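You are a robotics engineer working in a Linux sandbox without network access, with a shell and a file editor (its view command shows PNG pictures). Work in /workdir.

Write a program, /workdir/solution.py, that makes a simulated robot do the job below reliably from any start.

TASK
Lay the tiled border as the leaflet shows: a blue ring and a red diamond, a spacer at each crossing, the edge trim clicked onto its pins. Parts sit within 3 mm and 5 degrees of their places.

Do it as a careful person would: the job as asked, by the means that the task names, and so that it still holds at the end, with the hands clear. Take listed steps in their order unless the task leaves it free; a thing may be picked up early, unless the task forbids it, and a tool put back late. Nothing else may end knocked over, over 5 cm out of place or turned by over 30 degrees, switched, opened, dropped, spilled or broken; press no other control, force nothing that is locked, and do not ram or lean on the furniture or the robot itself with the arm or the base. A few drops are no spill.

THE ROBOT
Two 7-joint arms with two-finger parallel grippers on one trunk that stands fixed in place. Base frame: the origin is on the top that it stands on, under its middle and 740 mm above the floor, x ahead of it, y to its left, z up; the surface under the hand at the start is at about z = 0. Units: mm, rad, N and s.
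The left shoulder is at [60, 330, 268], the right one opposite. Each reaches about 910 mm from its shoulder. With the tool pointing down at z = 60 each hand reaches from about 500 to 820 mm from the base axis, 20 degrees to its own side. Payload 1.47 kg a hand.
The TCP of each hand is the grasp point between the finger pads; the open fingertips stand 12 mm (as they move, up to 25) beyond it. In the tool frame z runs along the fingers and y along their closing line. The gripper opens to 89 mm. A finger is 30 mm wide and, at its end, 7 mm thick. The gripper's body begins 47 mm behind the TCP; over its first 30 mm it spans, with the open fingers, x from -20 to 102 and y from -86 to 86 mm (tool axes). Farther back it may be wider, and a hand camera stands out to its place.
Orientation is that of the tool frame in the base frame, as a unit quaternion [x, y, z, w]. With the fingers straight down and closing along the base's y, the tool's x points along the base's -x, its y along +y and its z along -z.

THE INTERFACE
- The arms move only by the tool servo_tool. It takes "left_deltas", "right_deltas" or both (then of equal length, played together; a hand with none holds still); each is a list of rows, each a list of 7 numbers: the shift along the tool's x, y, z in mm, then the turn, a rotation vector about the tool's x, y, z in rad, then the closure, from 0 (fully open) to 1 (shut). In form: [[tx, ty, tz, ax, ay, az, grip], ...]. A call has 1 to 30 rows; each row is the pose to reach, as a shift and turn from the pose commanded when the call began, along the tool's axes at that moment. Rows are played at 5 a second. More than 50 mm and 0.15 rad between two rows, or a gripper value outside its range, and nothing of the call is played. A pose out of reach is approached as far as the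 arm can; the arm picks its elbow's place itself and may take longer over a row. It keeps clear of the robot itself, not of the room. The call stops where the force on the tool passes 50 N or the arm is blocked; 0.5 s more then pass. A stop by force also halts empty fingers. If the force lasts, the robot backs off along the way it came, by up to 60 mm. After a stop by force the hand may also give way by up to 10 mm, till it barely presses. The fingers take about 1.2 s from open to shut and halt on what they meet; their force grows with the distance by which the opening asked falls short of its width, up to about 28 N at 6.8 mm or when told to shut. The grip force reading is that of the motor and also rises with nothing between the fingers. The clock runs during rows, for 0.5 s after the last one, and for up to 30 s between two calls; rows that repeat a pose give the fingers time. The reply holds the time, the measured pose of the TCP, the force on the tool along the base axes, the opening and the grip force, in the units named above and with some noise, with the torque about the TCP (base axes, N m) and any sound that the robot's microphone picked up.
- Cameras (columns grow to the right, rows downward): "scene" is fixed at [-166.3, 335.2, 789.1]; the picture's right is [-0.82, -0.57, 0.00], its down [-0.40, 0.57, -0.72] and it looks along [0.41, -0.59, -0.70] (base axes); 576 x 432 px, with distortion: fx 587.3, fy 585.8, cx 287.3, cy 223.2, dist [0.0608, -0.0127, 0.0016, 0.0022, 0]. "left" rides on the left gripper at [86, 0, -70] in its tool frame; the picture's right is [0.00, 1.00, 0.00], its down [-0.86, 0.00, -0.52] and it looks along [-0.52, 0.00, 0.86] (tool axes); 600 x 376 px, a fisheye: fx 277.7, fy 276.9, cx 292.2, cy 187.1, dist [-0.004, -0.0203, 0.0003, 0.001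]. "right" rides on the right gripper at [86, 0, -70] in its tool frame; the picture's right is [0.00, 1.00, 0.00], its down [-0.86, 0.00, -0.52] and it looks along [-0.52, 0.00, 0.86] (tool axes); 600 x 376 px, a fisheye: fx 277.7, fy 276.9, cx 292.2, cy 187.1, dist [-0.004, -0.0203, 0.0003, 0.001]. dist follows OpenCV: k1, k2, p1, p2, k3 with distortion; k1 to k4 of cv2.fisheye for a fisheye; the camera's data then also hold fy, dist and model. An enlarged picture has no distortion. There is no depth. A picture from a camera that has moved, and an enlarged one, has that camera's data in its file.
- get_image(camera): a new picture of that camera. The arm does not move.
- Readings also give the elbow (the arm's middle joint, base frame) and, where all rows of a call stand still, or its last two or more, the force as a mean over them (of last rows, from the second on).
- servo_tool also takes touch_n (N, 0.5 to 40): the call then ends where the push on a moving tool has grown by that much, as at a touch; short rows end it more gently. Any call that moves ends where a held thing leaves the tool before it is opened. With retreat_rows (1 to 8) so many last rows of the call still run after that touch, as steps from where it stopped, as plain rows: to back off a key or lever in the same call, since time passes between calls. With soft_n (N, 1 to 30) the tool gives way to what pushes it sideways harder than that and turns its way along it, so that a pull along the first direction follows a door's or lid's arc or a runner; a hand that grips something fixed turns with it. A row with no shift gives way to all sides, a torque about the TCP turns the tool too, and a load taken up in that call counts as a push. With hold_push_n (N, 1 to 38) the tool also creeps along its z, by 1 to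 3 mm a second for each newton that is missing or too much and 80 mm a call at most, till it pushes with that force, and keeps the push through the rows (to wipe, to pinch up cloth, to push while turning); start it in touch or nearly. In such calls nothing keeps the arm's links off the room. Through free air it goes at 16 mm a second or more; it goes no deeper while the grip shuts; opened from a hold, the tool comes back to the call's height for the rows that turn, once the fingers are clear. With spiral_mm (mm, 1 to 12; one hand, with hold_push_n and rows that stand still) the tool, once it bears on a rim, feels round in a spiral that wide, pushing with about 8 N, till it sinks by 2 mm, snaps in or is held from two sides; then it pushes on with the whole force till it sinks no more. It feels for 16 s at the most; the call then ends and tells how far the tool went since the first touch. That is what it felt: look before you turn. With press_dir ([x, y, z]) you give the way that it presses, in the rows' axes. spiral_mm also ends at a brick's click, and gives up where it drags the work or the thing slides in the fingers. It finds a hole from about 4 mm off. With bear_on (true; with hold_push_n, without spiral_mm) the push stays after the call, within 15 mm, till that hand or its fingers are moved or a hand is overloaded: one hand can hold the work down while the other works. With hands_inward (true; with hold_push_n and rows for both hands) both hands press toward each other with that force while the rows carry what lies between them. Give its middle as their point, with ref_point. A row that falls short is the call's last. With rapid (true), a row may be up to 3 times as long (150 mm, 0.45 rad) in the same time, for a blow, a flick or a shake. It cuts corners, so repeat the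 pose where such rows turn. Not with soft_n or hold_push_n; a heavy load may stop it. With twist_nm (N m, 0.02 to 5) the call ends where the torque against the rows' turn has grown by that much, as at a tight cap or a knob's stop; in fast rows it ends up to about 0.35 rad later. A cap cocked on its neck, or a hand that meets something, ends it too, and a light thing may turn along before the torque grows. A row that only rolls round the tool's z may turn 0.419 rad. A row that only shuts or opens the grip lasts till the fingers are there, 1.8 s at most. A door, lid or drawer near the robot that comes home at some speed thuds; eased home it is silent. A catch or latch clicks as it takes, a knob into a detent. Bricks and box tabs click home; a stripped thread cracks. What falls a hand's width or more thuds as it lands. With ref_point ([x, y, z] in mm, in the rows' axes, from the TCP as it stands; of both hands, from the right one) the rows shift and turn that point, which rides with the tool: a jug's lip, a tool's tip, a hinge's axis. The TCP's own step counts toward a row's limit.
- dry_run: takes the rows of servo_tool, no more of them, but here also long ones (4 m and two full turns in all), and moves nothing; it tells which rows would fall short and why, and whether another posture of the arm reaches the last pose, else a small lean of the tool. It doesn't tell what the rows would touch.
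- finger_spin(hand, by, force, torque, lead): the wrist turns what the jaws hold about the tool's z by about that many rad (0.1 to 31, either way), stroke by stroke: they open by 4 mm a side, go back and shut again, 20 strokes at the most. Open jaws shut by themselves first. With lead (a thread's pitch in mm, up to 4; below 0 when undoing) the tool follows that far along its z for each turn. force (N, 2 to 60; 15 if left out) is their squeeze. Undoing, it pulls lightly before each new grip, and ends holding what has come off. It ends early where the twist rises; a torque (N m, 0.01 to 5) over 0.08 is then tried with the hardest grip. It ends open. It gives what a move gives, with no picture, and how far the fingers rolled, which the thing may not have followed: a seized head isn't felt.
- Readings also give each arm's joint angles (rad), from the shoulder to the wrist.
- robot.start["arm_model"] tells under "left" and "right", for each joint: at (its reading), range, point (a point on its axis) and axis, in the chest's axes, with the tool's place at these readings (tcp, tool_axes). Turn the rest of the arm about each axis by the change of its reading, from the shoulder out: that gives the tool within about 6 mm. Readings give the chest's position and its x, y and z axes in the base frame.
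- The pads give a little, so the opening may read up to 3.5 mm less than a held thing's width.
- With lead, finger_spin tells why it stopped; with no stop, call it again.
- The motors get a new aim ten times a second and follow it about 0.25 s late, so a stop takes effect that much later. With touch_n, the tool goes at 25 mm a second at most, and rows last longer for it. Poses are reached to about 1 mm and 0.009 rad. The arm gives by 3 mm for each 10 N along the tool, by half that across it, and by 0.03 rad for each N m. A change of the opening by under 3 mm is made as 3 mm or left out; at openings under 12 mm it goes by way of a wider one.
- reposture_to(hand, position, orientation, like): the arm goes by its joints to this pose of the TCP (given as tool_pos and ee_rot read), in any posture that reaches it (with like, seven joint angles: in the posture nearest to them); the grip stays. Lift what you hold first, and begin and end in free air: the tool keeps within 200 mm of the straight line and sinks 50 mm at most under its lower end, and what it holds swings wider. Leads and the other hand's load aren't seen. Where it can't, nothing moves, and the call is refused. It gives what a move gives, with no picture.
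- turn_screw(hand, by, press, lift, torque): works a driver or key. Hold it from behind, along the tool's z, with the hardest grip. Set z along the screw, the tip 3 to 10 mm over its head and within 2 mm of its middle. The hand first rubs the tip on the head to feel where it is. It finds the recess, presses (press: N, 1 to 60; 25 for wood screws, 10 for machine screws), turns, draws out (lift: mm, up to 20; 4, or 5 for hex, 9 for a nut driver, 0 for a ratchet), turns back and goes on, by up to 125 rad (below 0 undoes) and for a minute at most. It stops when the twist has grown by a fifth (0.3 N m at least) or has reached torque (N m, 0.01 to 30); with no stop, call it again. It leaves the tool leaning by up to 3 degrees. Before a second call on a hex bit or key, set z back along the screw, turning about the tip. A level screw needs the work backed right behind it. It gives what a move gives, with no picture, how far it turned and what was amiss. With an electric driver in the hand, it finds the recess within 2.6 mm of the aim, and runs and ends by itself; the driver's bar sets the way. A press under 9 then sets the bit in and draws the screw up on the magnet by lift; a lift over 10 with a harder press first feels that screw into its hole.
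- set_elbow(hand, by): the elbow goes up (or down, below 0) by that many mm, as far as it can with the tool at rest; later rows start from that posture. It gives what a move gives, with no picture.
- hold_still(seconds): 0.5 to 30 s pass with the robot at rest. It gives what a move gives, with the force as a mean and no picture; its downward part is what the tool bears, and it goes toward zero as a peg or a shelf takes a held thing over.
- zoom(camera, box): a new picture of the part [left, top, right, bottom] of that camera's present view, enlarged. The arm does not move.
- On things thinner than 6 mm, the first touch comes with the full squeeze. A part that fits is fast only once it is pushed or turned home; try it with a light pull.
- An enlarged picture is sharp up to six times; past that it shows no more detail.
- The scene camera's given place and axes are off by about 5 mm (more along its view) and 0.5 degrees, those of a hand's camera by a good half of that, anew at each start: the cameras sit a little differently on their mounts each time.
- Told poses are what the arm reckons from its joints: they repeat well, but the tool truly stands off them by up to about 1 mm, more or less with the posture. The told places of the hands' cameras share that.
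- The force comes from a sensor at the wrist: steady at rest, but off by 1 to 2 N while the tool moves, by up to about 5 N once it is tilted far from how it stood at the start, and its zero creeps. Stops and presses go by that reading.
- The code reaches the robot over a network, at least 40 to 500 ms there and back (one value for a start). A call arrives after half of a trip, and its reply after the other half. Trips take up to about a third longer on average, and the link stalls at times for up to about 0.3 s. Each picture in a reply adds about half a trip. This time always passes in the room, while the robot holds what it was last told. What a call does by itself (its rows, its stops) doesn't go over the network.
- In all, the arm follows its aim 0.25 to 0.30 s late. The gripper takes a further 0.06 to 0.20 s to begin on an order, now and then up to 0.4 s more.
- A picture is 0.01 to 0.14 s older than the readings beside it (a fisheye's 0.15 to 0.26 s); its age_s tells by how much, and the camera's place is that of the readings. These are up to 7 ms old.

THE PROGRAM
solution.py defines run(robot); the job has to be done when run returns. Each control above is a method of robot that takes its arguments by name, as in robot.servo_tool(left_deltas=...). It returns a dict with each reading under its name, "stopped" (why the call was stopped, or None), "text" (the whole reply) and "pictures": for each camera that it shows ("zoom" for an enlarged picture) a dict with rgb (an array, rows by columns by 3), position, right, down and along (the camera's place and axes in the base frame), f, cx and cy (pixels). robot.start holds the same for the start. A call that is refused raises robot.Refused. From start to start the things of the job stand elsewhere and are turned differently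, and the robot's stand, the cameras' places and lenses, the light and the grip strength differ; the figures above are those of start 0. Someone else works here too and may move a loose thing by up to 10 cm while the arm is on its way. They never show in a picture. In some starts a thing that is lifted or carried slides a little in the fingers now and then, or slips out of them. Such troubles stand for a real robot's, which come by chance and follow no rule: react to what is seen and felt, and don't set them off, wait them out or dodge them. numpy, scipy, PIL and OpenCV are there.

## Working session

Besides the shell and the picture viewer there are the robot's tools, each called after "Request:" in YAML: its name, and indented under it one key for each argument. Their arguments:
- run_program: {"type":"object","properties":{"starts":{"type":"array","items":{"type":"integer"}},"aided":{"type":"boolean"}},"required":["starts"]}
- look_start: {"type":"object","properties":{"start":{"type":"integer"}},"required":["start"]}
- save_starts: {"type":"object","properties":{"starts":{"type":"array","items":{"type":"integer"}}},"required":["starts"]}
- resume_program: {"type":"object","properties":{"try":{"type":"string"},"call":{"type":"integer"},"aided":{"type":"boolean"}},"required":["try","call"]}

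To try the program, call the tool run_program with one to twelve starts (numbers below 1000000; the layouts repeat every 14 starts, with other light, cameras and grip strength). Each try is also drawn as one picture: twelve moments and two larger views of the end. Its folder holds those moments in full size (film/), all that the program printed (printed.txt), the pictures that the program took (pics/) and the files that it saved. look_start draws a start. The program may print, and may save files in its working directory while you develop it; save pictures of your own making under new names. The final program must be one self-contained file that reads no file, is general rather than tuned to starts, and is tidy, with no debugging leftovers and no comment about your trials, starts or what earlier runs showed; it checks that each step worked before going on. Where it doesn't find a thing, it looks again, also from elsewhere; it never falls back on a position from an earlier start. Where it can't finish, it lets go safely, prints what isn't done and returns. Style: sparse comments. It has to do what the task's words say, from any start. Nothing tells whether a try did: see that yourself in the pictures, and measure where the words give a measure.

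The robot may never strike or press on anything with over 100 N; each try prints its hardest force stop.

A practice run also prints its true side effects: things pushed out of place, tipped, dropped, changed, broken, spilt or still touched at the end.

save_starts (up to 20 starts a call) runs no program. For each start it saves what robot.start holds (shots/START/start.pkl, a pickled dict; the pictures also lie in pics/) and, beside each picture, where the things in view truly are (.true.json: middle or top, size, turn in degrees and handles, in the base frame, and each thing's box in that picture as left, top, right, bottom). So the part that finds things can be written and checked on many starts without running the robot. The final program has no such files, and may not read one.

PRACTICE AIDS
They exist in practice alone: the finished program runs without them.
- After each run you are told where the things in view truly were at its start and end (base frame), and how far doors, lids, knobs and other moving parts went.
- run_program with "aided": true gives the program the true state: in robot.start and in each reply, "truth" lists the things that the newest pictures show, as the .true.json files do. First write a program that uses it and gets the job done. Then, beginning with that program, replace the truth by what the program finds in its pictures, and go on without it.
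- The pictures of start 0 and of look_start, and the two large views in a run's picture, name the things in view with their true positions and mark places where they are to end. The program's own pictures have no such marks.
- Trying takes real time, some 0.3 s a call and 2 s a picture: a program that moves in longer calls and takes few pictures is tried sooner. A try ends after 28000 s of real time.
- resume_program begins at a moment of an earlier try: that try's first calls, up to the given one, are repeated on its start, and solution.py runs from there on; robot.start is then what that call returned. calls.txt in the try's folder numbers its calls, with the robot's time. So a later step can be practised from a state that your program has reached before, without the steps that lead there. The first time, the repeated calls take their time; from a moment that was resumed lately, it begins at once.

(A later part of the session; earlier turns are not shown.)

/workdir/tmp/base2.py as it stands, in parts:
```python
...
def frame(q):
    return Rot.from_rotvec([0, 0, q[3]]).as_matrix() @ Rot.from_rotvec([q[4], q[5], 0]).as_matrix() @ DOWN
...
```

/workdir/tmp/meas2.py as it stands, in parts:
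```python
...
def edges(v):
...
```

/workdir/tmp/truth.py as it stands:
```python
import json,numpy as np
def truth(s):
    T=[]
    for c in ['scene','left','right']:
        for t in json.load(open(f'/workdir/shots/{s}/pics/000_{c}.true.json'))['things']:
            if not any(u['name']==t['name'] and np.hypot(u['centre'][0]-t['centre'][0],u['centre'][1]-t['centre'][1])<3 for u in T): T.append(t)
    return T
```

View /workdir/tmp/g2.png

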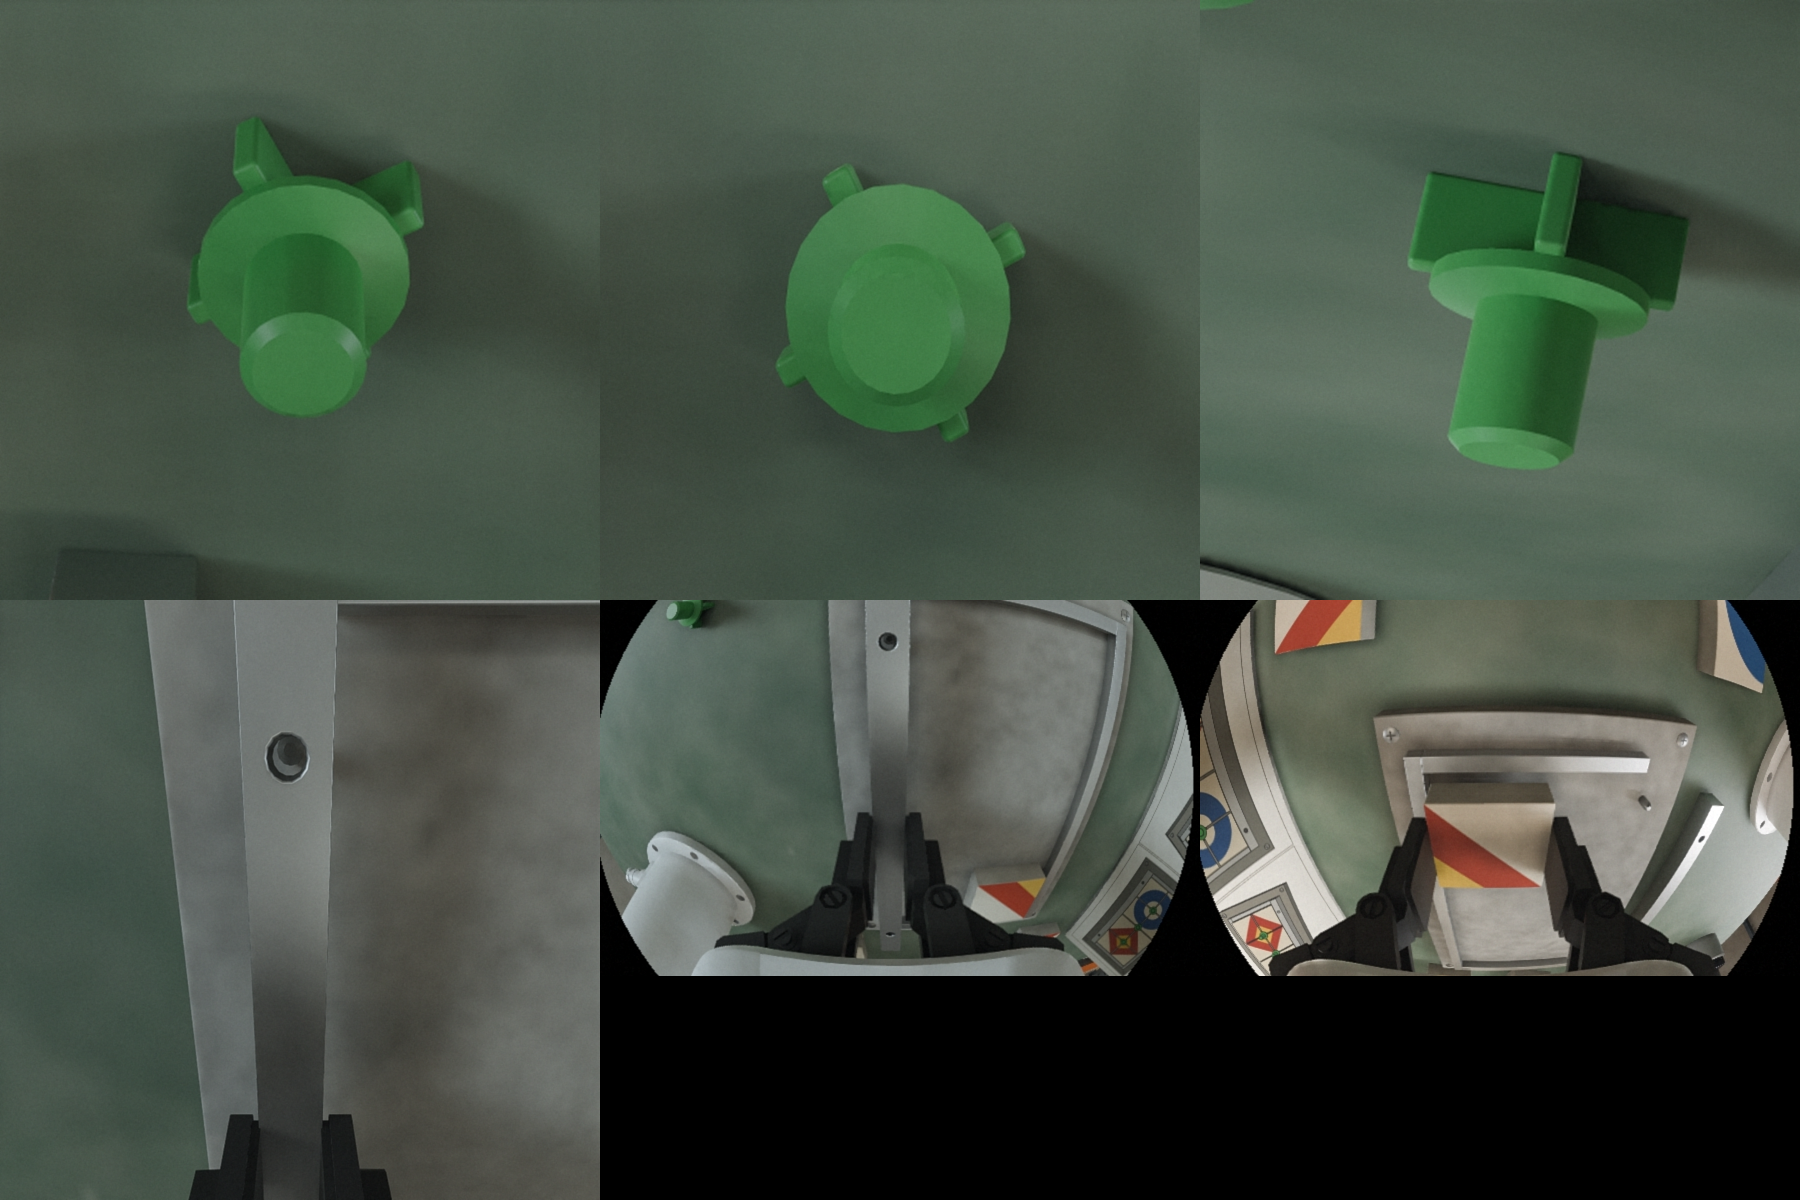

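```bash
mkdir -p /workdir/src; cd /workdir; cat > tmp/pat.py <<'E'
import pickle,cv2,numpy as np
out=[]
for n,c in [('blue_h',[(128,174),(528.5,176),(496.5,483.5),(156.5,482)]),('red_h',[(89,173),(502,167),(478,485),(127,490)])]:
    p=pickle.load(open(f'runs/010_start0/{n}.pkl','rb'))
    H=cv2.getPerspectiveTransform(np.float32(c),np.float32([(50,50),(850,50),(850,850),(50,850)]))
    o=cv2.warpPerspective(p['rgb'][:,:,::-1],H,(900,900),flags=cv2.INTER_CUBIC)
    o=np.clip(o*1.3,0,255).astype(np.uint8)
    for k in range(0,51,5):
        for a in (35,865):
            cv2.line(o,(50+k*16,a-8),(50+k*16,a+8),(0,255,255));cv2.line(o,(a-8,50+k*16),(a+8,50+k*16),(0,255,255))
    out.append(o)
cv2.imwrite('tmp/g1.png',np.hstack(out))
E
python3 tmp/pat.py
```

```text
(no output)
```

View /workdir/tmp/g1.png

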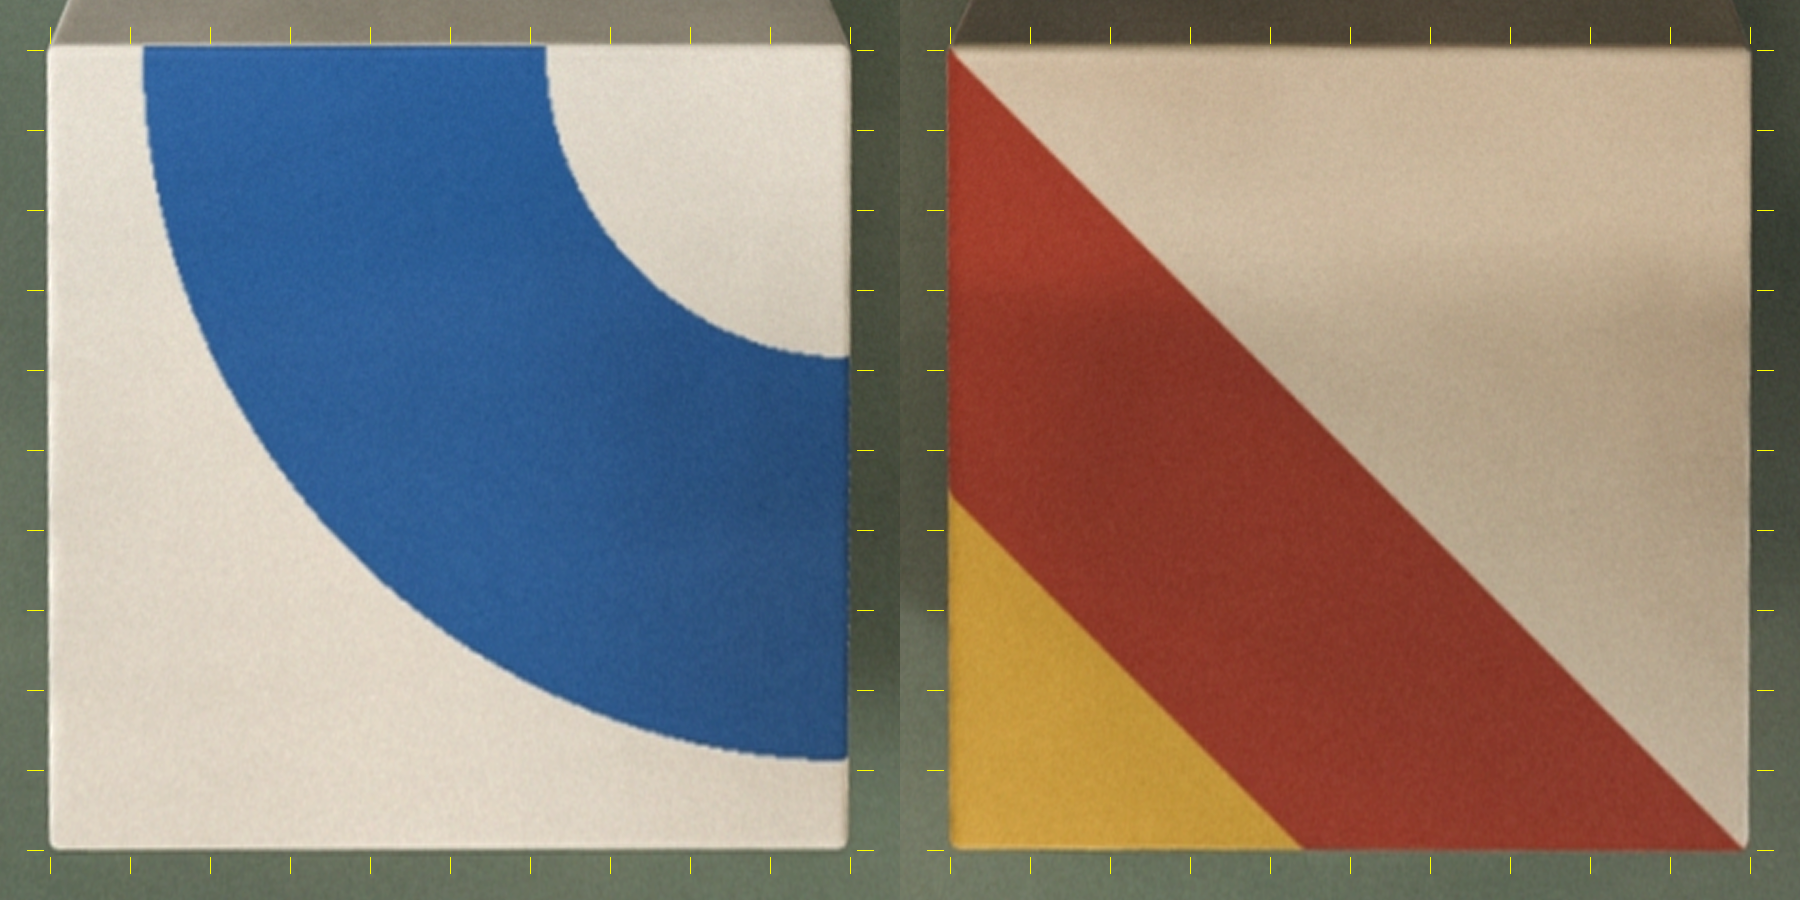

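```bash
cd /workdir; cat > src/a.py <<'E'
"""Lays the tiled border: eight tiles, three spacers and the edge trim (mm, rad, N)."""
import itertools

import cv2
import numpy as np
from scipy.spatial.transform import Rotation

PI = np.pi
BED, RAIL, FACE = 12.0, 20.0, 28.0
CROSSINGS = (-53.0, 0.0, 53.0)
CAMERA_AT = np.array([86.0, 0.0, -70.0])
CAMERA_AXES = np.array([[0, 1, 0], [-0.8552, 0, -0.5184], [-0.5184, 0, 0.8552]]).T
LIGHT, BLUE, RED, GREEN = range(4)


class Trouble(Exception):
    pass


# ---------------------------------------------------------------- geometry

def wrap(angle, period=2 * PI):
    return (angle + period / 2) % period - period / 2


def rigid(axes, at):
    T = np.eye(4)
    T[:3, :3], T[:3, 3] = axes, at
    return T


def motion(v):
    return rigid(Rotation.from_rotvec(v[3:6]).as_matrix(), v[:3])


def place(x=0.0, y=0.0, z=0.0, yaw=0.0):
    return motion(np.array([x, y, z, 0, 0, yaw], float))


def inv(T):
    return rigid(T[:3, :3].T, -T[:3, :3].T @ T[:3, 3])


def apply(T, points):
    return np.asarray(points, float) @ T[:3, :3].T + T[:3, 3]


def heading(T):
    return np.arctan2(T[1, 0] - T[0, 1], T[0, 0] + T[1, 1])


def lean(T):
    return np.arccos(np.clip(T[2, 2], -1, 1))


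def flat(T):
    return np.array([T[0, 3], T[1, 3], heading(T)])


def apart(A, B):
    return np.hypot(*(A[:2, 3] - B[:2, 3]))


def corners(lo, hi):
    return np.array(list(itertools.product(*zip(lo, hi))), float)


def lattice(lo, hi, step):
    axes = [np.linspace(a, b, int(np.ceil((b - a) / step)) + 1) for a, b in zip(lo, hi)]
    return np.stack(np.meshgrid(*axes, indexing='ij'), -1).reshape(-1, len(lo))


def ring(radius, z, n=24):
    a = np.arange(n) * 2 * PI / n
    return np.c_[radius * np.cos(a), radius * np.sin(a), np.full(n, z)]


def hidden(eye, points, boxes):
    """Which points lie behind one of the boxes (pose, low corner, high corner)."""
    out = np.zeros(points.shape[:-1], bool)
    for T, lo, hi in boxes:
        start = apply(inv(T), eye)
        way = apply(inv(T), points) - start + 1e-9
        a, b = (lo - start) / way, (hi - start) / way
        enter, leave = np.minimum(a, b).max(-1), np.maximum(a, b).min(-1)
        out |= (enter < leave) & (enter < 1) & (leave > 0)
    return out


def fingertip(opening):
    return np.interp(opening, [0, 15, 30, 49, 60, 70, 80, 89], [24.3, 25.2, 25.0, 23.3, 21.5, 19.2, 16.0, 12.2])


def hand_boxes(tool, opening, margin):
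    tip, half = fingertip(opening), opening / 2
    spans = [((-40, -90, -80), (38, 90, -47))]
    for lo, hi in (((-15, half, -30), (15, half + 7.5, tip)),
                   ((-17, half + 2, -30), (17, half + 15, tip - 17)),
                   ((-20, half + 3, -50), (20, half + 48, tip - 38))):
        spans += [(lo, hi), ((lo[0], -hi[1], lo[2]), (hi[0], -lo[1], hi[2]))]
    return [(tool, np.array(lo) - margin, np.array(hi) + margin) for lo, hi in spans]


# ---------------------------------------------------------------- pictures

class View:
    """A hand camera's picture; `mount` is that camera's measured error, shared by its views."""

    def __init__(self, picture, tool, opening, mount):
        self.lens = {k: v for k, v in picture.items() if k != 'rgb'}
        self.rgb = picture['rgb']
        u, _, v = np.linalg.svd(np.c_[picture['right'], picture['down'], picture['along']])
        self.told = rigid(u @ v, picture['position'])
        self.tool, self.opening, self.mount = tool, opening, mount
        self.shift = np.eye(4)
        r, g, b = cv2.split(cv2.GaussianBlur(self.rgb.astype(np.float32), (0, 0), 0.7))
        self.layers = cv2.merge([(r + g + b) / 3, b - r, r - g, g - np.maximum(r, b)])

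    @property
    def pose(self):
        return self.shift @ self.told @ motion(self.mount)

    def pixels(self, q):
        lens = self.lens
        if lens.get('model') != 'fisheye':
            return q[..., :2] / np.maximum(q[..., 2:], 1.0) * lens['f'] + (lens['cx'], lens['cy'])
        return fisheye(lens, q)

    def project(self, points):
        return self.pixels(apply(inv(self.pose), points))

    def sample(self, uv, image=None):
        image = self.layers if image is None else image
        grid = uv.reshape(-1, uv.shape[-2], 2).astype(np.float32)
        out = cv2.remap(image, grid, None, cv2.INTER_LINEAR, borderMode=cv2.BORDER_REPLICATE)
        return out.reshape(uv.shape[:-1] + image.shape[2:])

    def sees(self, points, boxes=(), margin=1.5):
        uv = self.project(points)
        rows, cols = self.rgb.shape[:2]
        ok = (uv > 3).all(-1) & (uv < (cols - 4, rows - 4)).all(-1)
        q = apply(inv(self.pose), points)
        ok &= q[..., 2] > 0.5 * np.linalg.norm(q, axis=-1)
        return ok & ~hidden(self.pose[:3, 3], points, hand_boxes(self.tool, self.opening, margin) + list(boxes))


def fisheye(lens, q):
    r = np.hypot(q[..., 0], q[..., 1]) + 1e-9
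    a = np.arctan2(r, q[..., 2])
    a = a * np.polyval([*lens['dist'][::-1], 1], np.minimum(a, 1.3) ** 2)
    return q[..., :2] * (a / r)[..., None] * (lens['f'], lens['fy']) + (lens['cx'], lens['cy'])


# ---------------------------------------------------------------- edge models
# A row of a model: point, direction along the edge, direction across it, layer, sign of the
# layer's change across it (0: either), weight.

def stroke(a, b, across, layer, sign, weight=1.0, step=2.0):
    a, b = np.array(a, float), np.array(b, float)
    n = max(1, int(np.linalg.norm(b - a) / step))
    along = (b - a) / np.linalg.norm(b - a)
    return np.array([[*(a + (b - a) * (k + 0.5) / n), *along, *across, layer, sign, weight] for k in range(n)])


def arc(centre, radius, first, last, layer, sign, weight=1.0, step=2.0):
    n = int(radius * (last - first) / step)
    a = first + (last - first) * (np.arange(n) + 0.5) / n
    out = np.c_[np.cos(a), np.sin(a), np.zeros(n)]
    return np.c_[centre + radius * out, -out[:, 1], out[:, 0], out[:, 2], out, np.tile([layer, sign, weight], (n, 1))]


def tile_edges(colour):
    """The origin is the middle of the face; the motif grows from the corner at (25, 25)."""
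    def both(x, y0, y1, layer, sign, weight):
        return [stroke((x, y0, 0), (x, y1, 0), (np.sign(x), 0, 0), layer, sign, weight),
                stroke((y0, x, 0), (y1, x, 0), (0, np.sign(x), 0), layer, sign, weight)]
    rows = both(-25, -23, 23, LIGHT, -1, 0.6)
    if colour == 'blue':
        rows += both(25, -18, 5, BLUE, -1, 1) + both(25, 7.5, 24, LIGHT, -1, 0.6)
        rows += [arc((25, 25, 0), 19, PI + 0.05, 1.5 * PI - 0.05, BLUE, 1),
                 arc((25, 25, 0), 44, PI + 0.03, 1.5 * PI - 0.03, BLUE, -1)]
    else:
        rows += both(25, -22, 24, BLUE, 1, 1)
        rows += [stroke((23, -23, 0), (-23, 23, 0), (1, 1, 0), RED, 1),
                 stroke((24, 4, 0), (4, 24, 0), (1, 1, 0), RED, -1)]
    return np.vstack(rows)


def board_edges():
    """The origin lies on the table under the middle crossing, with x toward the back rail."""
    rows = [stroke((75, -127, BED), (75, 127, BED), (1, 0, 0), GREEN, 1, 1, 5),
            stroke((-85, -127, BED), (-85, 127, BED), (-1, 0, 0), GREEN, 1, 1, 5),
            stroke((52, -103, RAIL), (52, 103, RAIL), (-1, 0, 0), LIGHT, 0, 0.6, 4),
            stroke((60, -111, RAIL), (60, 111, RAIL), (1, 0, 0), LIGHT, 0, 0.6, 4)]
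    for s in (-1, 1):
        rows += [stroke((-82, 130 * s, BED), (72, 130 * s, BED), (0, s, 0), GREEN, 1, 1, 5),
                 stroke((-50, 105 * s, RAIL), (50, 105 * s, RAIL), (0, -s, 0), LIGHT, 0, 0.6, 4),
                 stroke((-50, 113 * s, RAIL), (50, 113 * s, RAIL), (0, s, 0), LIGHT, 0, 0.6, 4)]
    return np.vstack(rows)


def board_outline(eye):
    """Of the sides that face the eye, the top edge parts grey from grey."""
    rows = BOARD.copy()
    facing = (rows[:, 9] == GREEN) & (((eye - rows[:, :3]) * rows[:, 6:9]).sum(1) > 0)
    rows[facing, 9:11] = LIGHT, 0
    return rows


def silhouette(view, pose, parts, layer, sign, step=0.7):
    """The outline that a union of convex parts has in a view."""
    hulls, rows = [], []
    for part in parts:
        uv = view.project(apply(pose, part)).astype(np.float32)
        order = cv2.convexHull(uv, returnPoints=False)[:, 0]
        hulls.append(uv[order])
        eye = apply(inv(pose), view.pose[:3, 3])
        for a, b in zip(part[order], part[np.roll(order, 1)]):
            across = np.cross(b - a, a - eye)
            across *= np.sign(across @ (a - part.mean(0))) / np.linalg.norm(across)
            rows.append(stroke(a, b, across, layer, sign, 1, step))
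    rows = np.vstack(rows)
    free = np.ones(len(rows), bool)
    for gap in (0.15, 0.7):
        outside = view.project(apply(pose, rows[:, :3] + gap * rows[:, 6:9]))
        for hull in hulls:
            free &= np.array([cv2.pointPolygonTest(hull, tuple(map(float, p)), False) < 0 for p in outside])
    return rows[free]


TILES = {colour: tile_edges(colour) for colour in ('blue', 'red')}
BOARD = board_edges()
SPACER = [corners((-11, -1.2, 0), (11, 1.2, 9)), corners((-1.2, -11, 0), (1.2, 11, 9)),
          np.vstack([ring(8.75, 9), ring(8.75, 11)]), np.vstack([ring(5, 11), ring(5, 24), ring(4, 25)])]


# ---------------------------------------------------------------- fitting

def find_edges(view, pose, rows, reach, boxes):
    """Looks across each model edge, `reach` mm to either side, for the step that it expects."""
    points = apply(pose, rows[:, :3])
    keep = view.sees(points, boxes)
    rows, points = rows[keep], points[keep]
    if not len(rows):
        return rows, np.zeros((0, 2)), np.zeros((0, 2)), np.zeros(0)
    uv = view.project(points)
    along = view.project(points + rows[:, 3:6] @ pose[:3, :3].T * 0.1) - uv
    along /= np.linalg.norm(along, axis=1, keepdims=True) + 1e-9
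    normal = along[:, ::-1] * (1, -1)
    across = view.project(points + rows[:, 6:9] @ pose[:3, :3].T * 0.1) - uv
    normal *= np.where((normal * across).sum(1) < 0, -1, 1)[:, None]
    scale = view.lens['f'] / np.median(np.linalg.norm(points - view.pose[:3, 3], axis=1))
    span = max(2.0, reach * scale)
    steps = np.arange(-np.ceil(span) - 1.5, np.ceil(span) + 1.6, 0.5)
    line = uv[:, None] + normal[:, None] * steps[:, None]
    profile = sum(view.sample(line + along[:, None] * k) for k in (-2, -1, 0, 1, 2)) / 5
    index = np.arange(len(rows))
    profile = profile[index, :, rows[:, 9].astype(int)]
    slope, steps = profile[:, 4:] - profile[:, :-4], steps[2:-2]
    slope = np.where(rows[:, 10:11] == 0, abs(slope), slope * rows[:, 10:11])
    peaks = (slope[:, 1:-1] >= slope[:, :-2]) & (slope[:, 1:-1] > slope[:, 2:])
    merit = peaks * np.maximum(slope[:, 1:-1], 0) * np.exp(-0.5 * (steps[1:-1] / span) ** 2)
    k = merit.argmax(1) + 1
    a, b, c = slope[index, k - 1], slope[index, k], slope[index, k + 1]
    offset = steps[k] + 0.25 * np.clip((c - a) / np.maximum(2 * b - a - c, 1e-6), -1, 1)
    strength = np.clip((merit.max(1) - 1.5) / 6, 0, 1)
    return rows, normal, uv + normal * offset[:, None], strength


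def refine(things, poses, spread, reaches):
    """Fits unknowns x, with prior `spread`, so that the models lie on the pictures' edges.

    things: (view, rows or a function of the pose that gives them, boxes in the way);
    poses(x): each model's pose in the base frame. Gives x and, for each thing, the share of its
    visible edges that was found and their number.
    """
    spread = np.array(spread, float)
    free = np.flatnonzero(spread)
    x = np.zeros(len(spread))
    eyes = [inv(view.pose) for view, _, _ in things]

    def misfit(x):
        return np.concatenate([((thing[0].pixels(apply(eye @ T, rows[:, :3])) - uv) * normal).sum(1)
                               for thing, eye, T, (rows, normal, uv, _) in zip(things, eyes, poses(x), found)])

    for reach in reaches:
        found = [find_edges(view, T, rows(T) if callable(rows) else rows, reach, boxes)
                 for (view, rows, boxes), T in zip(things, poses(x))]
        weight = np.concatenate([rows[:, 11] * strength for rows, _, _, strength in found])
        if not weight.any():
            return x, [(0.0, 0)] * len(things)
        e = misfit(x)
        J = np.array([misfit(x + 1e-3 * spread * (np.arange(len(x)) == k)) - e for k in free]).T / 1e-3
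        now, change = x[free] / spread[free], np.zeros(len(free))
        for _ in range(6):
            left = e + J @ change
            size = max(0.6, 1.5 * np.median(abs(left[weight > 0])))
            w = weight / (1 + (left / size) ** 2) ** 1.5 / (1.5 * size) ** 2
            change = -np.linalg.solve(J.T @ (J * w[:, None]) + np.eye(len(free)), J.T @ (w * e) + now)
        x[free] += change * spread[free]
    hit = (abs(misfit(x)) < 1.6) & (np.concatenate([f[3] for f in found]) > 0.3)
    hits = np.split(hit, np.cumsum([len(f[0]) for f in found])[:-1])
    return x, [(h.mean() if len(h) else 0.0, len(h)) for h in hits]


def fit(view, rows, pose, spread, reaches, boxes=()):
    x, ((share, count),) = refine([(view, rows, boxes)], lambda x: [pose @ motion(x)], spread, reaches)
    return pose @ motion(x), share if count > 20 else 0.0
E
cat > tmp/dev.py <<'E'
import sys,pickle,glob,json
for _n in 'abcd':
    try: exec(compile(open(f'/workdir/src/{_n}.py').read(),f'/workdir/src/{_n}.py','exec'))
    except FileNotFoundError: pass
np.set_printoptions(precision=2,suppress=True,linewidth=170)
sys.path.insert(0,'/workdir/tmp')
from truth import truth
def oldtool(q):
    return rigid(Rotation.from_rotvec([0,0,q[3]]).as_matrix()@Rotation.from_rotvec([q[4],q[5],0]).as_matrix()@np.diag([-1.,1,-1]),q[:3])
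def oldview(p,mount=None):
    if isinstance(p,str): p=pickle.load(open(p,'rb'))
    if 'q' in p: tool=oldtool(p['q'])
    else:
        u,_,v=np.linalg.svd(np.c_[p['right'],p['down'],p['along']]); tool=rigid(u@v,p['position'])@inv(rigid(CAMERA_AXES,CAMERA_AT))
    return View(p,tool,p.get('opening',88.9),np.zeros(6) if mount is None else mount)
def draw(view,items,k=1.5,im=None,boxes=()):
    if im is None: im=cv2.resize(np.clip(view.rgb[:,:,::-1]*1.2,0,255).astype(np.uint8),None,fx=k,fy=k,interpolation=cv2.INTER_CUBIC)
    for rows,T in items:
        rows=rows(T) if callable(rows) else rows
        P=apply(T,rows[:,:3]); ok=view.sees(P,boxes)
        for u,o in zip(view.project(P),ok):
            if abs(u).max()<5000: cv2.circle(im,tuple((((u+.5)*k-.5)*16).astype(int).tolist()),20,(0,255,255) if o else (255,0,255),-1,cv2.LINE_AA,4)
    return im
def drawhand(view,im,k=1.5):
    for T,lo,hi in hand_boxes(view.tool,view.opening,0):
        P=apply(T,np.vstack([np.linspace(a,b,30) for a,b in itertools.combinations(corners(lo,hi),2) if (a!=b).sum()==1]))
        for u in view.project(P):
            if abs(u).max()<5000: cv2.circle(im,tuple((((u+.5)*k-.5)).astype(int).tolist()),1,(255,255,0),-1)
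    return im
def montage(ims,cols,out='/workdir/tmp/g1.png'):
    h=max(i.shape[0] for i in ims); w=max(i.shape[1] for i in ims)
    o=np.zeros((h*((len(ims)+cols-1)//cols),w*cols,3),np.uint8)
    for k,i in enumerate(ims): o[k//cols*h:k//cols*h+i.shape[0], k%cols*w:k%cols*w+i.shape[1]]=i
    cv2.imwrite(out,o)
def show(T): return f'[{T[0,3]:.2f} {T[1,3]:.2f} {T[2,3]:.2f} yaw {np.degrees(heading(T)):.2f} lean {np.degrees(lean(T)):.2f}]'
E
cat > tmp/t1.py <<'E'
exec(open('/workdir/tmp/dev.py').read())
R='runs/010_start0/'
M={'right':np.zeros(6),'left':np.zeros(6)}
B0=place(305.1,-230.8,0,np.radians(.25))
ims=[]
for side,names in (('right',['cal0','cal1','cal2']),('left',['lcal0','lcal1','lcal2'])):
    V=[oldview(R+n+'.pkl',M[side]) for n in names]
    things=[(v,board_outline(apply(inv(B0),v.pose[:3,3])),()) for v in V]
    def poses(x):
        B=B0@motion(np.r_[x[0],x[1],0,0,0,x[2]])
        return [v.pose@inv(v.told@motion(x[3:9]))@B for v in V]
    x,q=refine(things,poses,[5,5,.02,3,3,3,.006,.006,.006],[6,4,3,2,1,1])
    print(side,x[:2],np.degrees(x[2]),x[3:6],np.degrees(x[6:]),q)
    M[side][:]=x[3:9]; B=B0@motion(np.r_[x[0],x[1],0,0,0,x[2]]); print(show(B))
    if side=='right': BR=B
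    ims+=[drawhand(v,draw(v,[(t[1],B)],1),1) for v,t in zip(V,things)]
montage(ims,3)
pickle.dump((M,BR),open('tmp/cal10.pkl','wb'))
E
python3 tmp/t1.py
```

```text
right [ 0.94 -0.25] 0.09735985137577916 [0.52 1.48 3.13] [-0.02  0.16  0.11] [(np.float64(0.8772455089820359), 334), (np.float64(0.9699453551912568), 366), (np.float64(0.9221556886227545), 334)]
[306.04 -231.05 0.00 yaw 0.35 lean 0.00]
left [0.26 0.15] -0.025361463848738205 [ 1.31  1.55 -3.86] [ 0.   -0.04 -0.06] [(np.float64(0.7142857142857143), 336), (np.float64(0.7213114754098361), 366), (np.float64(0.6713881019830028), 353)]
[305.36 -230.65 0.00 yaw 0.22 lean 0.00]
```

View /workdir/tmp/g1.png

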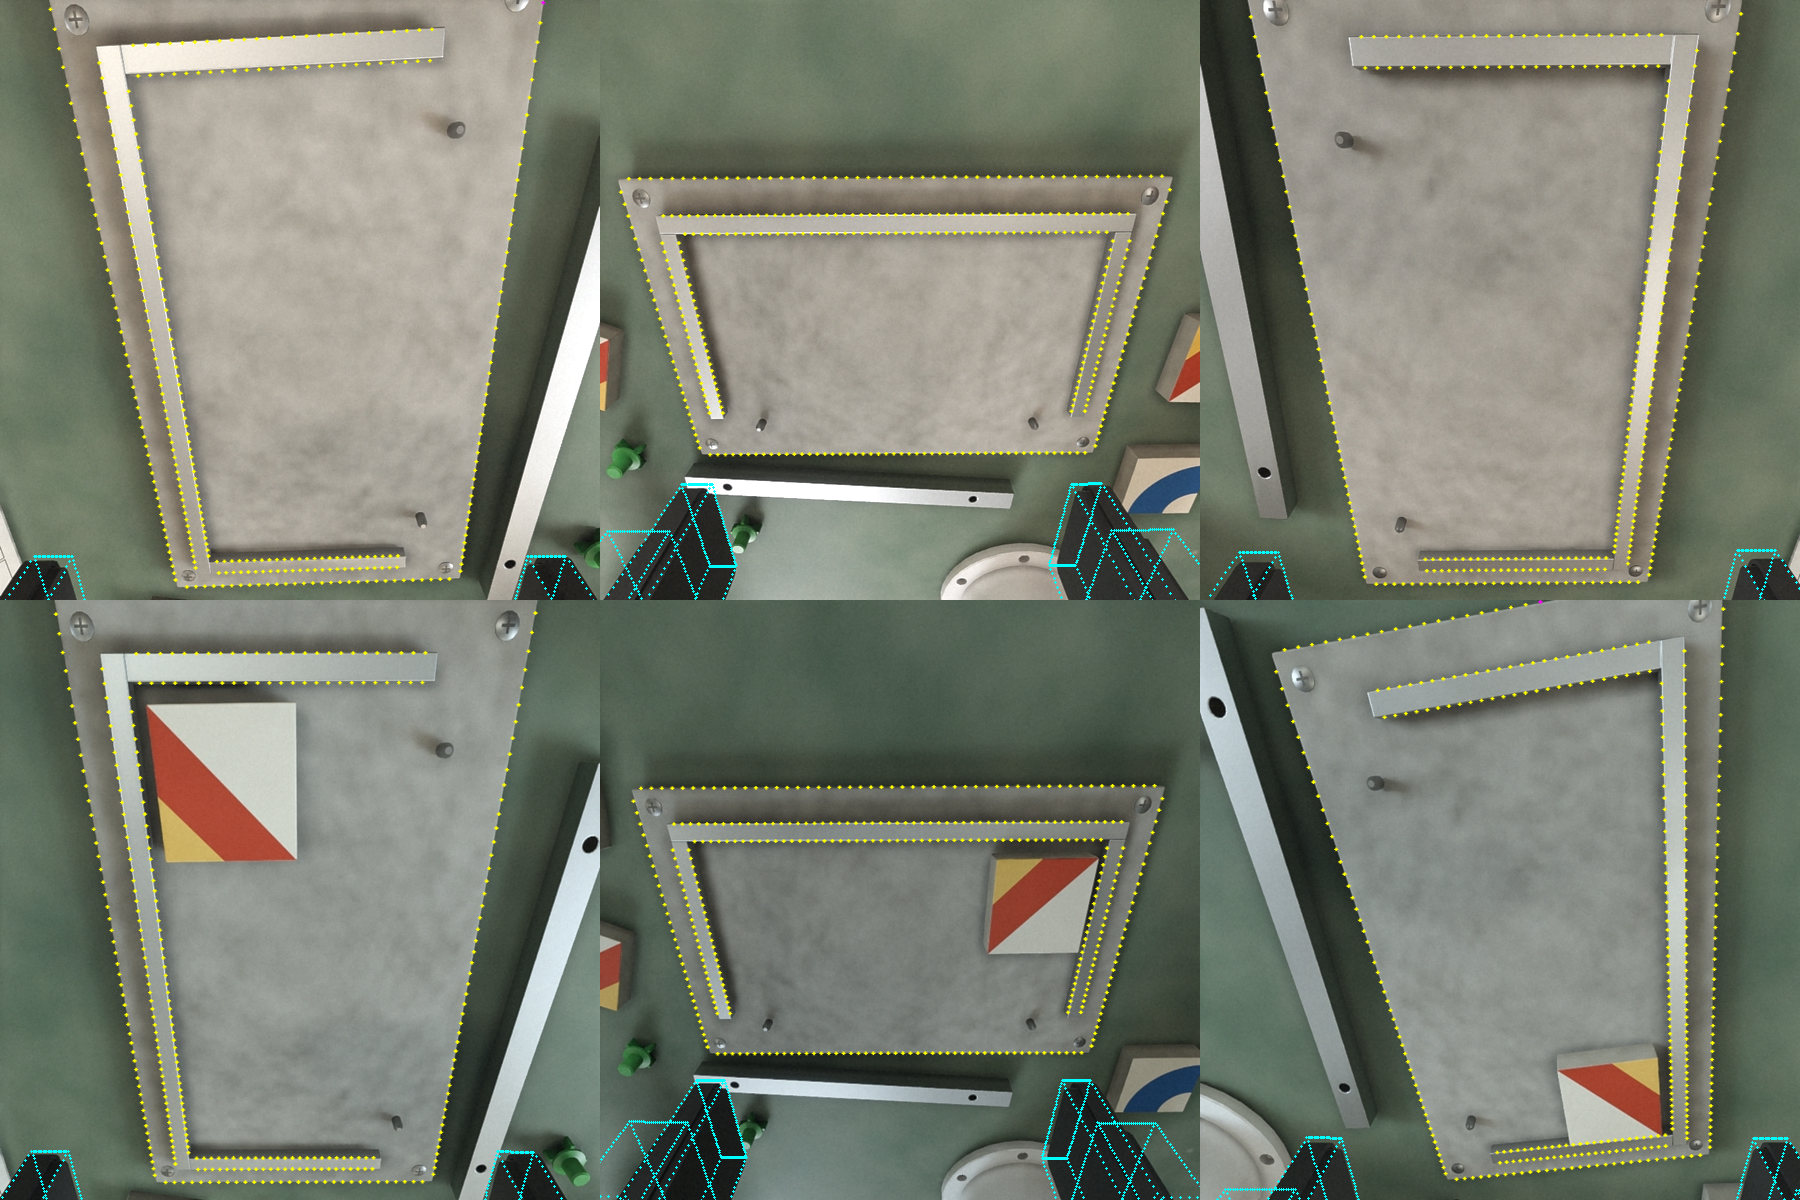

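```bash
cd /workdir; cat > tmp/t1.py <<'E'
exec(open('/workdir/tmp/dev.py').read())
R='runs/010_start0/'
M={'right':np.zeros(6),'left':np.zeros(6)}
B0=place(305.1,-230.8,0,np.radians(.25))
ims=[]
def resid(v,rows,T,boxes=(),reach=1):
    rows=rows.copy(); key=np.r_[0,np.cumsum((np.linalg.norm(np.diff(rows[:,:3],axis=0),axis=1)>5.5)|(np.abs(np.diff(rows[:,9:],axis=0)).sum(1)>0))]
    out=[]
    for k in np.unique(key):
        r,n,uv,s=find_edges(v,T,rows[key==k],reach,boxes)
        if len(r)<4: out.append('  -  ');continue
        P=apply(T,r[:,:3]); a=r[:,6:9]/np.linalg.norm(r[:,6:9],axis=1,keepdims=True)
        sc=((v.project(apply(T,r[:,:3]+a))-v.project(P))*n).sum(1)
        e=((uv-v.project(P))*n).sum(1)/sc
        out.append(f'{np.median(e):5.2f}')
    return ' '.join(out)
BB={}
for side,names in (('right',['cal0','cal1','cal2']),('left',['lcal0','lcal1','lcal2'])):
    V=[oldview(R+n+'.pkl',M[side]) for n in names]
    things=[(v,board_outline(apply(inv(B0),v.pose[:3,3])),()) for v in V]
    def poses(x):
        return [v.pose@inv(v.told@motion(x[3:9]))@B0@motion(np.r_[x[0],x[1],0,0,0,x[2]]+x[9+6*k:15+6*k]) for k,v in enumerate(V)]
    x,q=refine(things,poses,[5,5,.02,3,3,3,.006,.006,.006]+[.5,.5,.5,.001,.001,.001]*3,[6,4,3,2,1,1])
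    print(side,x[:2],np.degrees(x[2]),x[3:6],np.degrees(x[6:9]),np.array(q)[:,0]);print(x[9:].reshape(-1,6)*[1,1,1,57,57,57])
    for v,t,T in zip(V,things,poses(x)): print(resid(v,t[1],T))
    M[side][:]=x[3:9]; BB[side]=B0@motion(np.r_[x[0],x[1],0,0,0,x[2]]); print(show(BB[side]))
pickle.dump((M,BB),open('tmp/cal10.pkl','wb'))
B=BB['right']
for n in ['red_in','red_inz','red_inw','red_set','red_rel','drag0','drag1','drag2','drag3','drag4']:
    v=oldview(R+n+'.pkl',M['right'])
    T0=B@place(26,-79,FACE,PI/2+0) if not n.startswith('red_in') else None
    if T0 is None:
        T0=B@place(26,-79,FACE,0); T0[:3,3]=v.tool[:3,3]-(0,0,17)
        T0[:3,:3]=B[:3,:3]
    else: T0=B@place(26,-79,FACE,0)
    T,s=fit(v,TILES['red'],T0,[3,3,1,.01,.01,.05],[6,4,2,1,.6])
    box=[(T,np.array([-25.5,-25.5,-16]),np.array([25.5,25.5,.5]))]
    rows=board_outline(apply(inv(B),v.pose[:3,3]))
    B2,s2=fit(v,rows,B,[.7,.7,.4,.001,.001,.002],[1.5,1,.6],box)
    print(n,show(inv(B)@T),round(s,2),'| board',show(inv(B)@B2),round(s2,2),'| rel',show(inv(B2)@T),'tool',v.tool[:3,3],np.degrees(heading(v.tool@np.diag([-1.,1,-1,1]))).round(2))
    print('    ',resid(v,TILES['red'],T),'|',resid(v,rows,B2,box))
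    ims.append(drawhand(v,draw(v,[(rows,B2)],1,draw(v,[(TILES['red'],T)],1),box),1))
montage([ims[k] for k in (0,2,3,4,6,9)],3)
E
python3 tmp/t1.py; grep -n "drag" runs/010_start0/solution.py runs/010_start0/log.txt | cut -c1-260
```

```text
right [ 0.91 -0.31] 0.1163528020524596 [0.62 1.59 3.16] [-0.    0.14  0.08] [0.92 0.97 0.92]
[[-0.01 -0.11  0.23  0.01  0.01  0.01]
 [-0.05  0.09 -0.14  0.    0.    0.  ]
 [ 0.07  0.02 -0.04  0.01  0.01 -0.02]]
-0.16  0.02  0.06  0.18   -   -0.42 -0.00 -0.13 -0.47  0.08
-0.07 -0.02  0.02  0.07  0.05 -0.02 -0.06 -0.08 -0.42  0.01
-0.18  0.03 -0.35 -0.02 -0.03  0.09  0.33   -   -0.42 -0.02
[306.01 -231.11 0.00 yaw 0.37 lean 0.00]
left [ 0.16 -0.01] -0.03962224878391612 [ 1.02  1.74 -3.67] [ 0.03  0.02 -0.02] [0.73 0.72 0.68]
[[ 0.04 -0.04  0.2  -0.    0.    0.02]
 [-0.07  0.02 -0.31 -0.    0.01 -0.  ]
 [ 0.03  0.02  0.    0.    0.   -0.02]]
-0.22  0.07  0.09  0.09   -   -0.05 -0.39 -0.35 -0.41 -0.01
-0.10  0.22  0.01  0.11  0.15 -0.07 -0.09 -0.63 -0.24 -0.20
-0.20  0.15 -0.21 -0.10 -0.23 -0.57  0.26 -0.14 -0.39 -0.02
[305.26 -230.81 0.00 yaw 0.21 lean 0.00]
red_in [22.40 -77.23 39.32 yaw 0.42 lean 0.57] 0.97 | board [-0.78 -0.05 -0.13 yaw 0.00 lean 0.01] 0.76 | rel [23.17 -77.18 39.45 yaw 0.42 lean 0.57] tool [ 328.3 -308.2   57.1] 90.08
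      0.46  0.06   -    0.02  0.02 -0.06 |   -     -    0.01  0.01   -   -0.42 -0.01   -     -     -  
red_inz [22.44 -77.89 39.95 yaw 0.06 lean 0.27] 1.0 | board [-0.75 0.01 -0.31 yaw -0.02 lean 0.02] 0.95 | rel [23.21 -77.89 40.29 yaw 0.08 lean 0.26] tool [ 328.3 -308.2   57.1] 90.08
      0.13  0.04   -   -0.11  0.07 -0.23 | -0.10  0.04 -0.04  0.02 -0.05 -0.49  0.02   -     -     -  
red_inw [22.55 -77.86 39.68 yaw 0.08 lean 0.20] 1.0 | board [-0.54 -0.19 -0.34 yaw -0.03 lean 0.02] 0.97 | rel [23.13 -77.64 40.05 yaw 0.12 lean 0.20] tool [ 328.3 -308.2   57.1] 90.08
      0.26  0.06   -    0.01  0.07 -0.15 | -0.10  0.11 -0.09  0.15 -0.08 -0.34  0.12   -     -     -  
red_set [23.09 -77.00 27.21 yaw 0.45 lean 0.52] 0.98 | board [-0.70 0.04 -0.10 yaw 0.01 lean 0.01] 0.71 | rel [23.77 -77.05 27.31 yaw 0.44 lean 0.52] tool [ 329.2 -307.9   45. ] 90.08
       -    0.07 -0.05  0.02  0.02 -0.06 |   -     -    0.01  0.00   -   -0.35 -0.01   -     -     -  
red_rel [23.04 -76.80 27.04 yaw 0.43 lean 0.53] 0.94 | board [-0.68 0.08 -0.10 yaw 0.01 lean 0.01] 0.77 | rel [23.70 -76.88 27.14 yaw 0.42 lean 0.53] tool [ 329.1 -307.9   45. ] 90.08
      0.05  0.12 -0.03  0.01  0.02 -0.04 |   -     -    0.02 -0.00   -   -0.33 -0.01   -     -     -  
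drag0 [22.93 -77.90 27.89 yaw 0.25 lean 0.36] 1.0 | board [-0.50 -0.12 -0.21 yaw -0.03 lean 0.01] 0.68 | rel [23.47 -77.76 28.11 yaw 0.28 lean 0.36] tool [ 328.6 -307.8   65.3] 90.08
      0.01  0.03 -0.03 -0.00  0.04 -0.06 |   -     -   -0.05 -0.04   -   -0.36  0.00   -     -     -  
drag1 [20.22 -77.74 27.73 yaw 0.36 lean 0.33] 1.0 | board [-0.51 -0.14 -0.22 yaw -0.03 lean 0.01] 0.68 | rel [20.76 -77.59 27.96 yaw 0.39 lean 0.33] tool [ 328.7 -307.5   65. ] 90.16
      0.00  0.02 -0.03  0.00  0.04 -0.07 |   -     -   -0.07 -0.04   -   -0.36 -0.00   -     -     -  
drag2 [20.15 -75.02 27.83 yaw 0.48 lean 0.36] 1.0 | board [-0.46 -0.10 -0.19 yaw -0.03 lean 0.01] 0.68 | rel [20.65 -74.90 28.04 yaw 0.51 lean 0.36] tool [ 329.  -307.9   64.7] 90.08
      0.01  0.03 -0.04  0.01  0.05 -0.05 |   -     -   -0.07 -0.04   -   -0.51 -0.00   -     -     -  
drag3 [20.72 -75.40 27.93 yaw 0.74 lean 0.34] 1.0 | board [-0.23 0.11 -0.14 yaw -0.04 lean 0.01] 0.69 | rel [21.00 -75.49 28.08 yaw 0.78 lean 0.34] tool [ 329.  -307.4   64.7] 90.16
      0.01  0.03 -0.03 -0.01  0.03 -0.07 |   -     -   -0.06 -0.04   -   -0.47  0.00   -     -     -  
drag4 [24.04 -78.20 27.22 yaw 0.62 lean 0.32] 0.42 | board [-0.70 -0.01 -0.11 yaw -0.03 lean 0.00] 0.61 | rel [24.78 -78.18 27.34 yaw 0.65 lean 0.32] tool [ 328.5 -308.2   63. ] 89.68
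     -0.24  0.09  0.02  0.42  0.00   -   |   -     -     -   -0.01   -   -0.50  0.00   -     -     -  
runs/010_start0/solution.py:99:    snap(R, 'drag0', [bx + 24, by - 77, 22], [35, 35, 8])
runs/010_start0/solution.py:104:        R.go(R.cmd + d, step=3, settle=3); say('drag', R)
runs/010_start0/solution.py:106:        snap(R, f'drag{k+1}', [bx + 24, by - 77, 22], [35, 35, 8])
runs/010_start0/log.txt:11:drag [ 326.5 -307.6   53.4] F [1.1, 0.6, 2.6] T [0.06, -0.03, -0.01] o 19.9 0.0 right joints allow a turn about the tool's z of: [1.92, -5.411]
runs/010_start0/log.txt:14:drag [ 328.6 -305.3   53.3] F [0.0, -1.2, 2.8] T [-0.1, -0.06, -0.01] o 20.3 0.1 right joints allow a turn about the tool's z of: [1.92, -5.411]
runs/010_start0/log.txt:17:drag [ 329.1 -307.7   53.5] F [-1.1, 1.0, 3.2] T [-0.1, 0.02, -0.03] o 20.3 0.6 right joints allow a turn about the tool's z of: [2.094, -5.411]
runs/010_start0/log.txt:20:drag [ 329.2 -306.5   53.4] F [0.8, -1.3, 4.1] T [-0.02, -0.07, -0.01] o 19.9 0.0 right joints allow a turn about the tool's z of: [1.92, -5.411]
```

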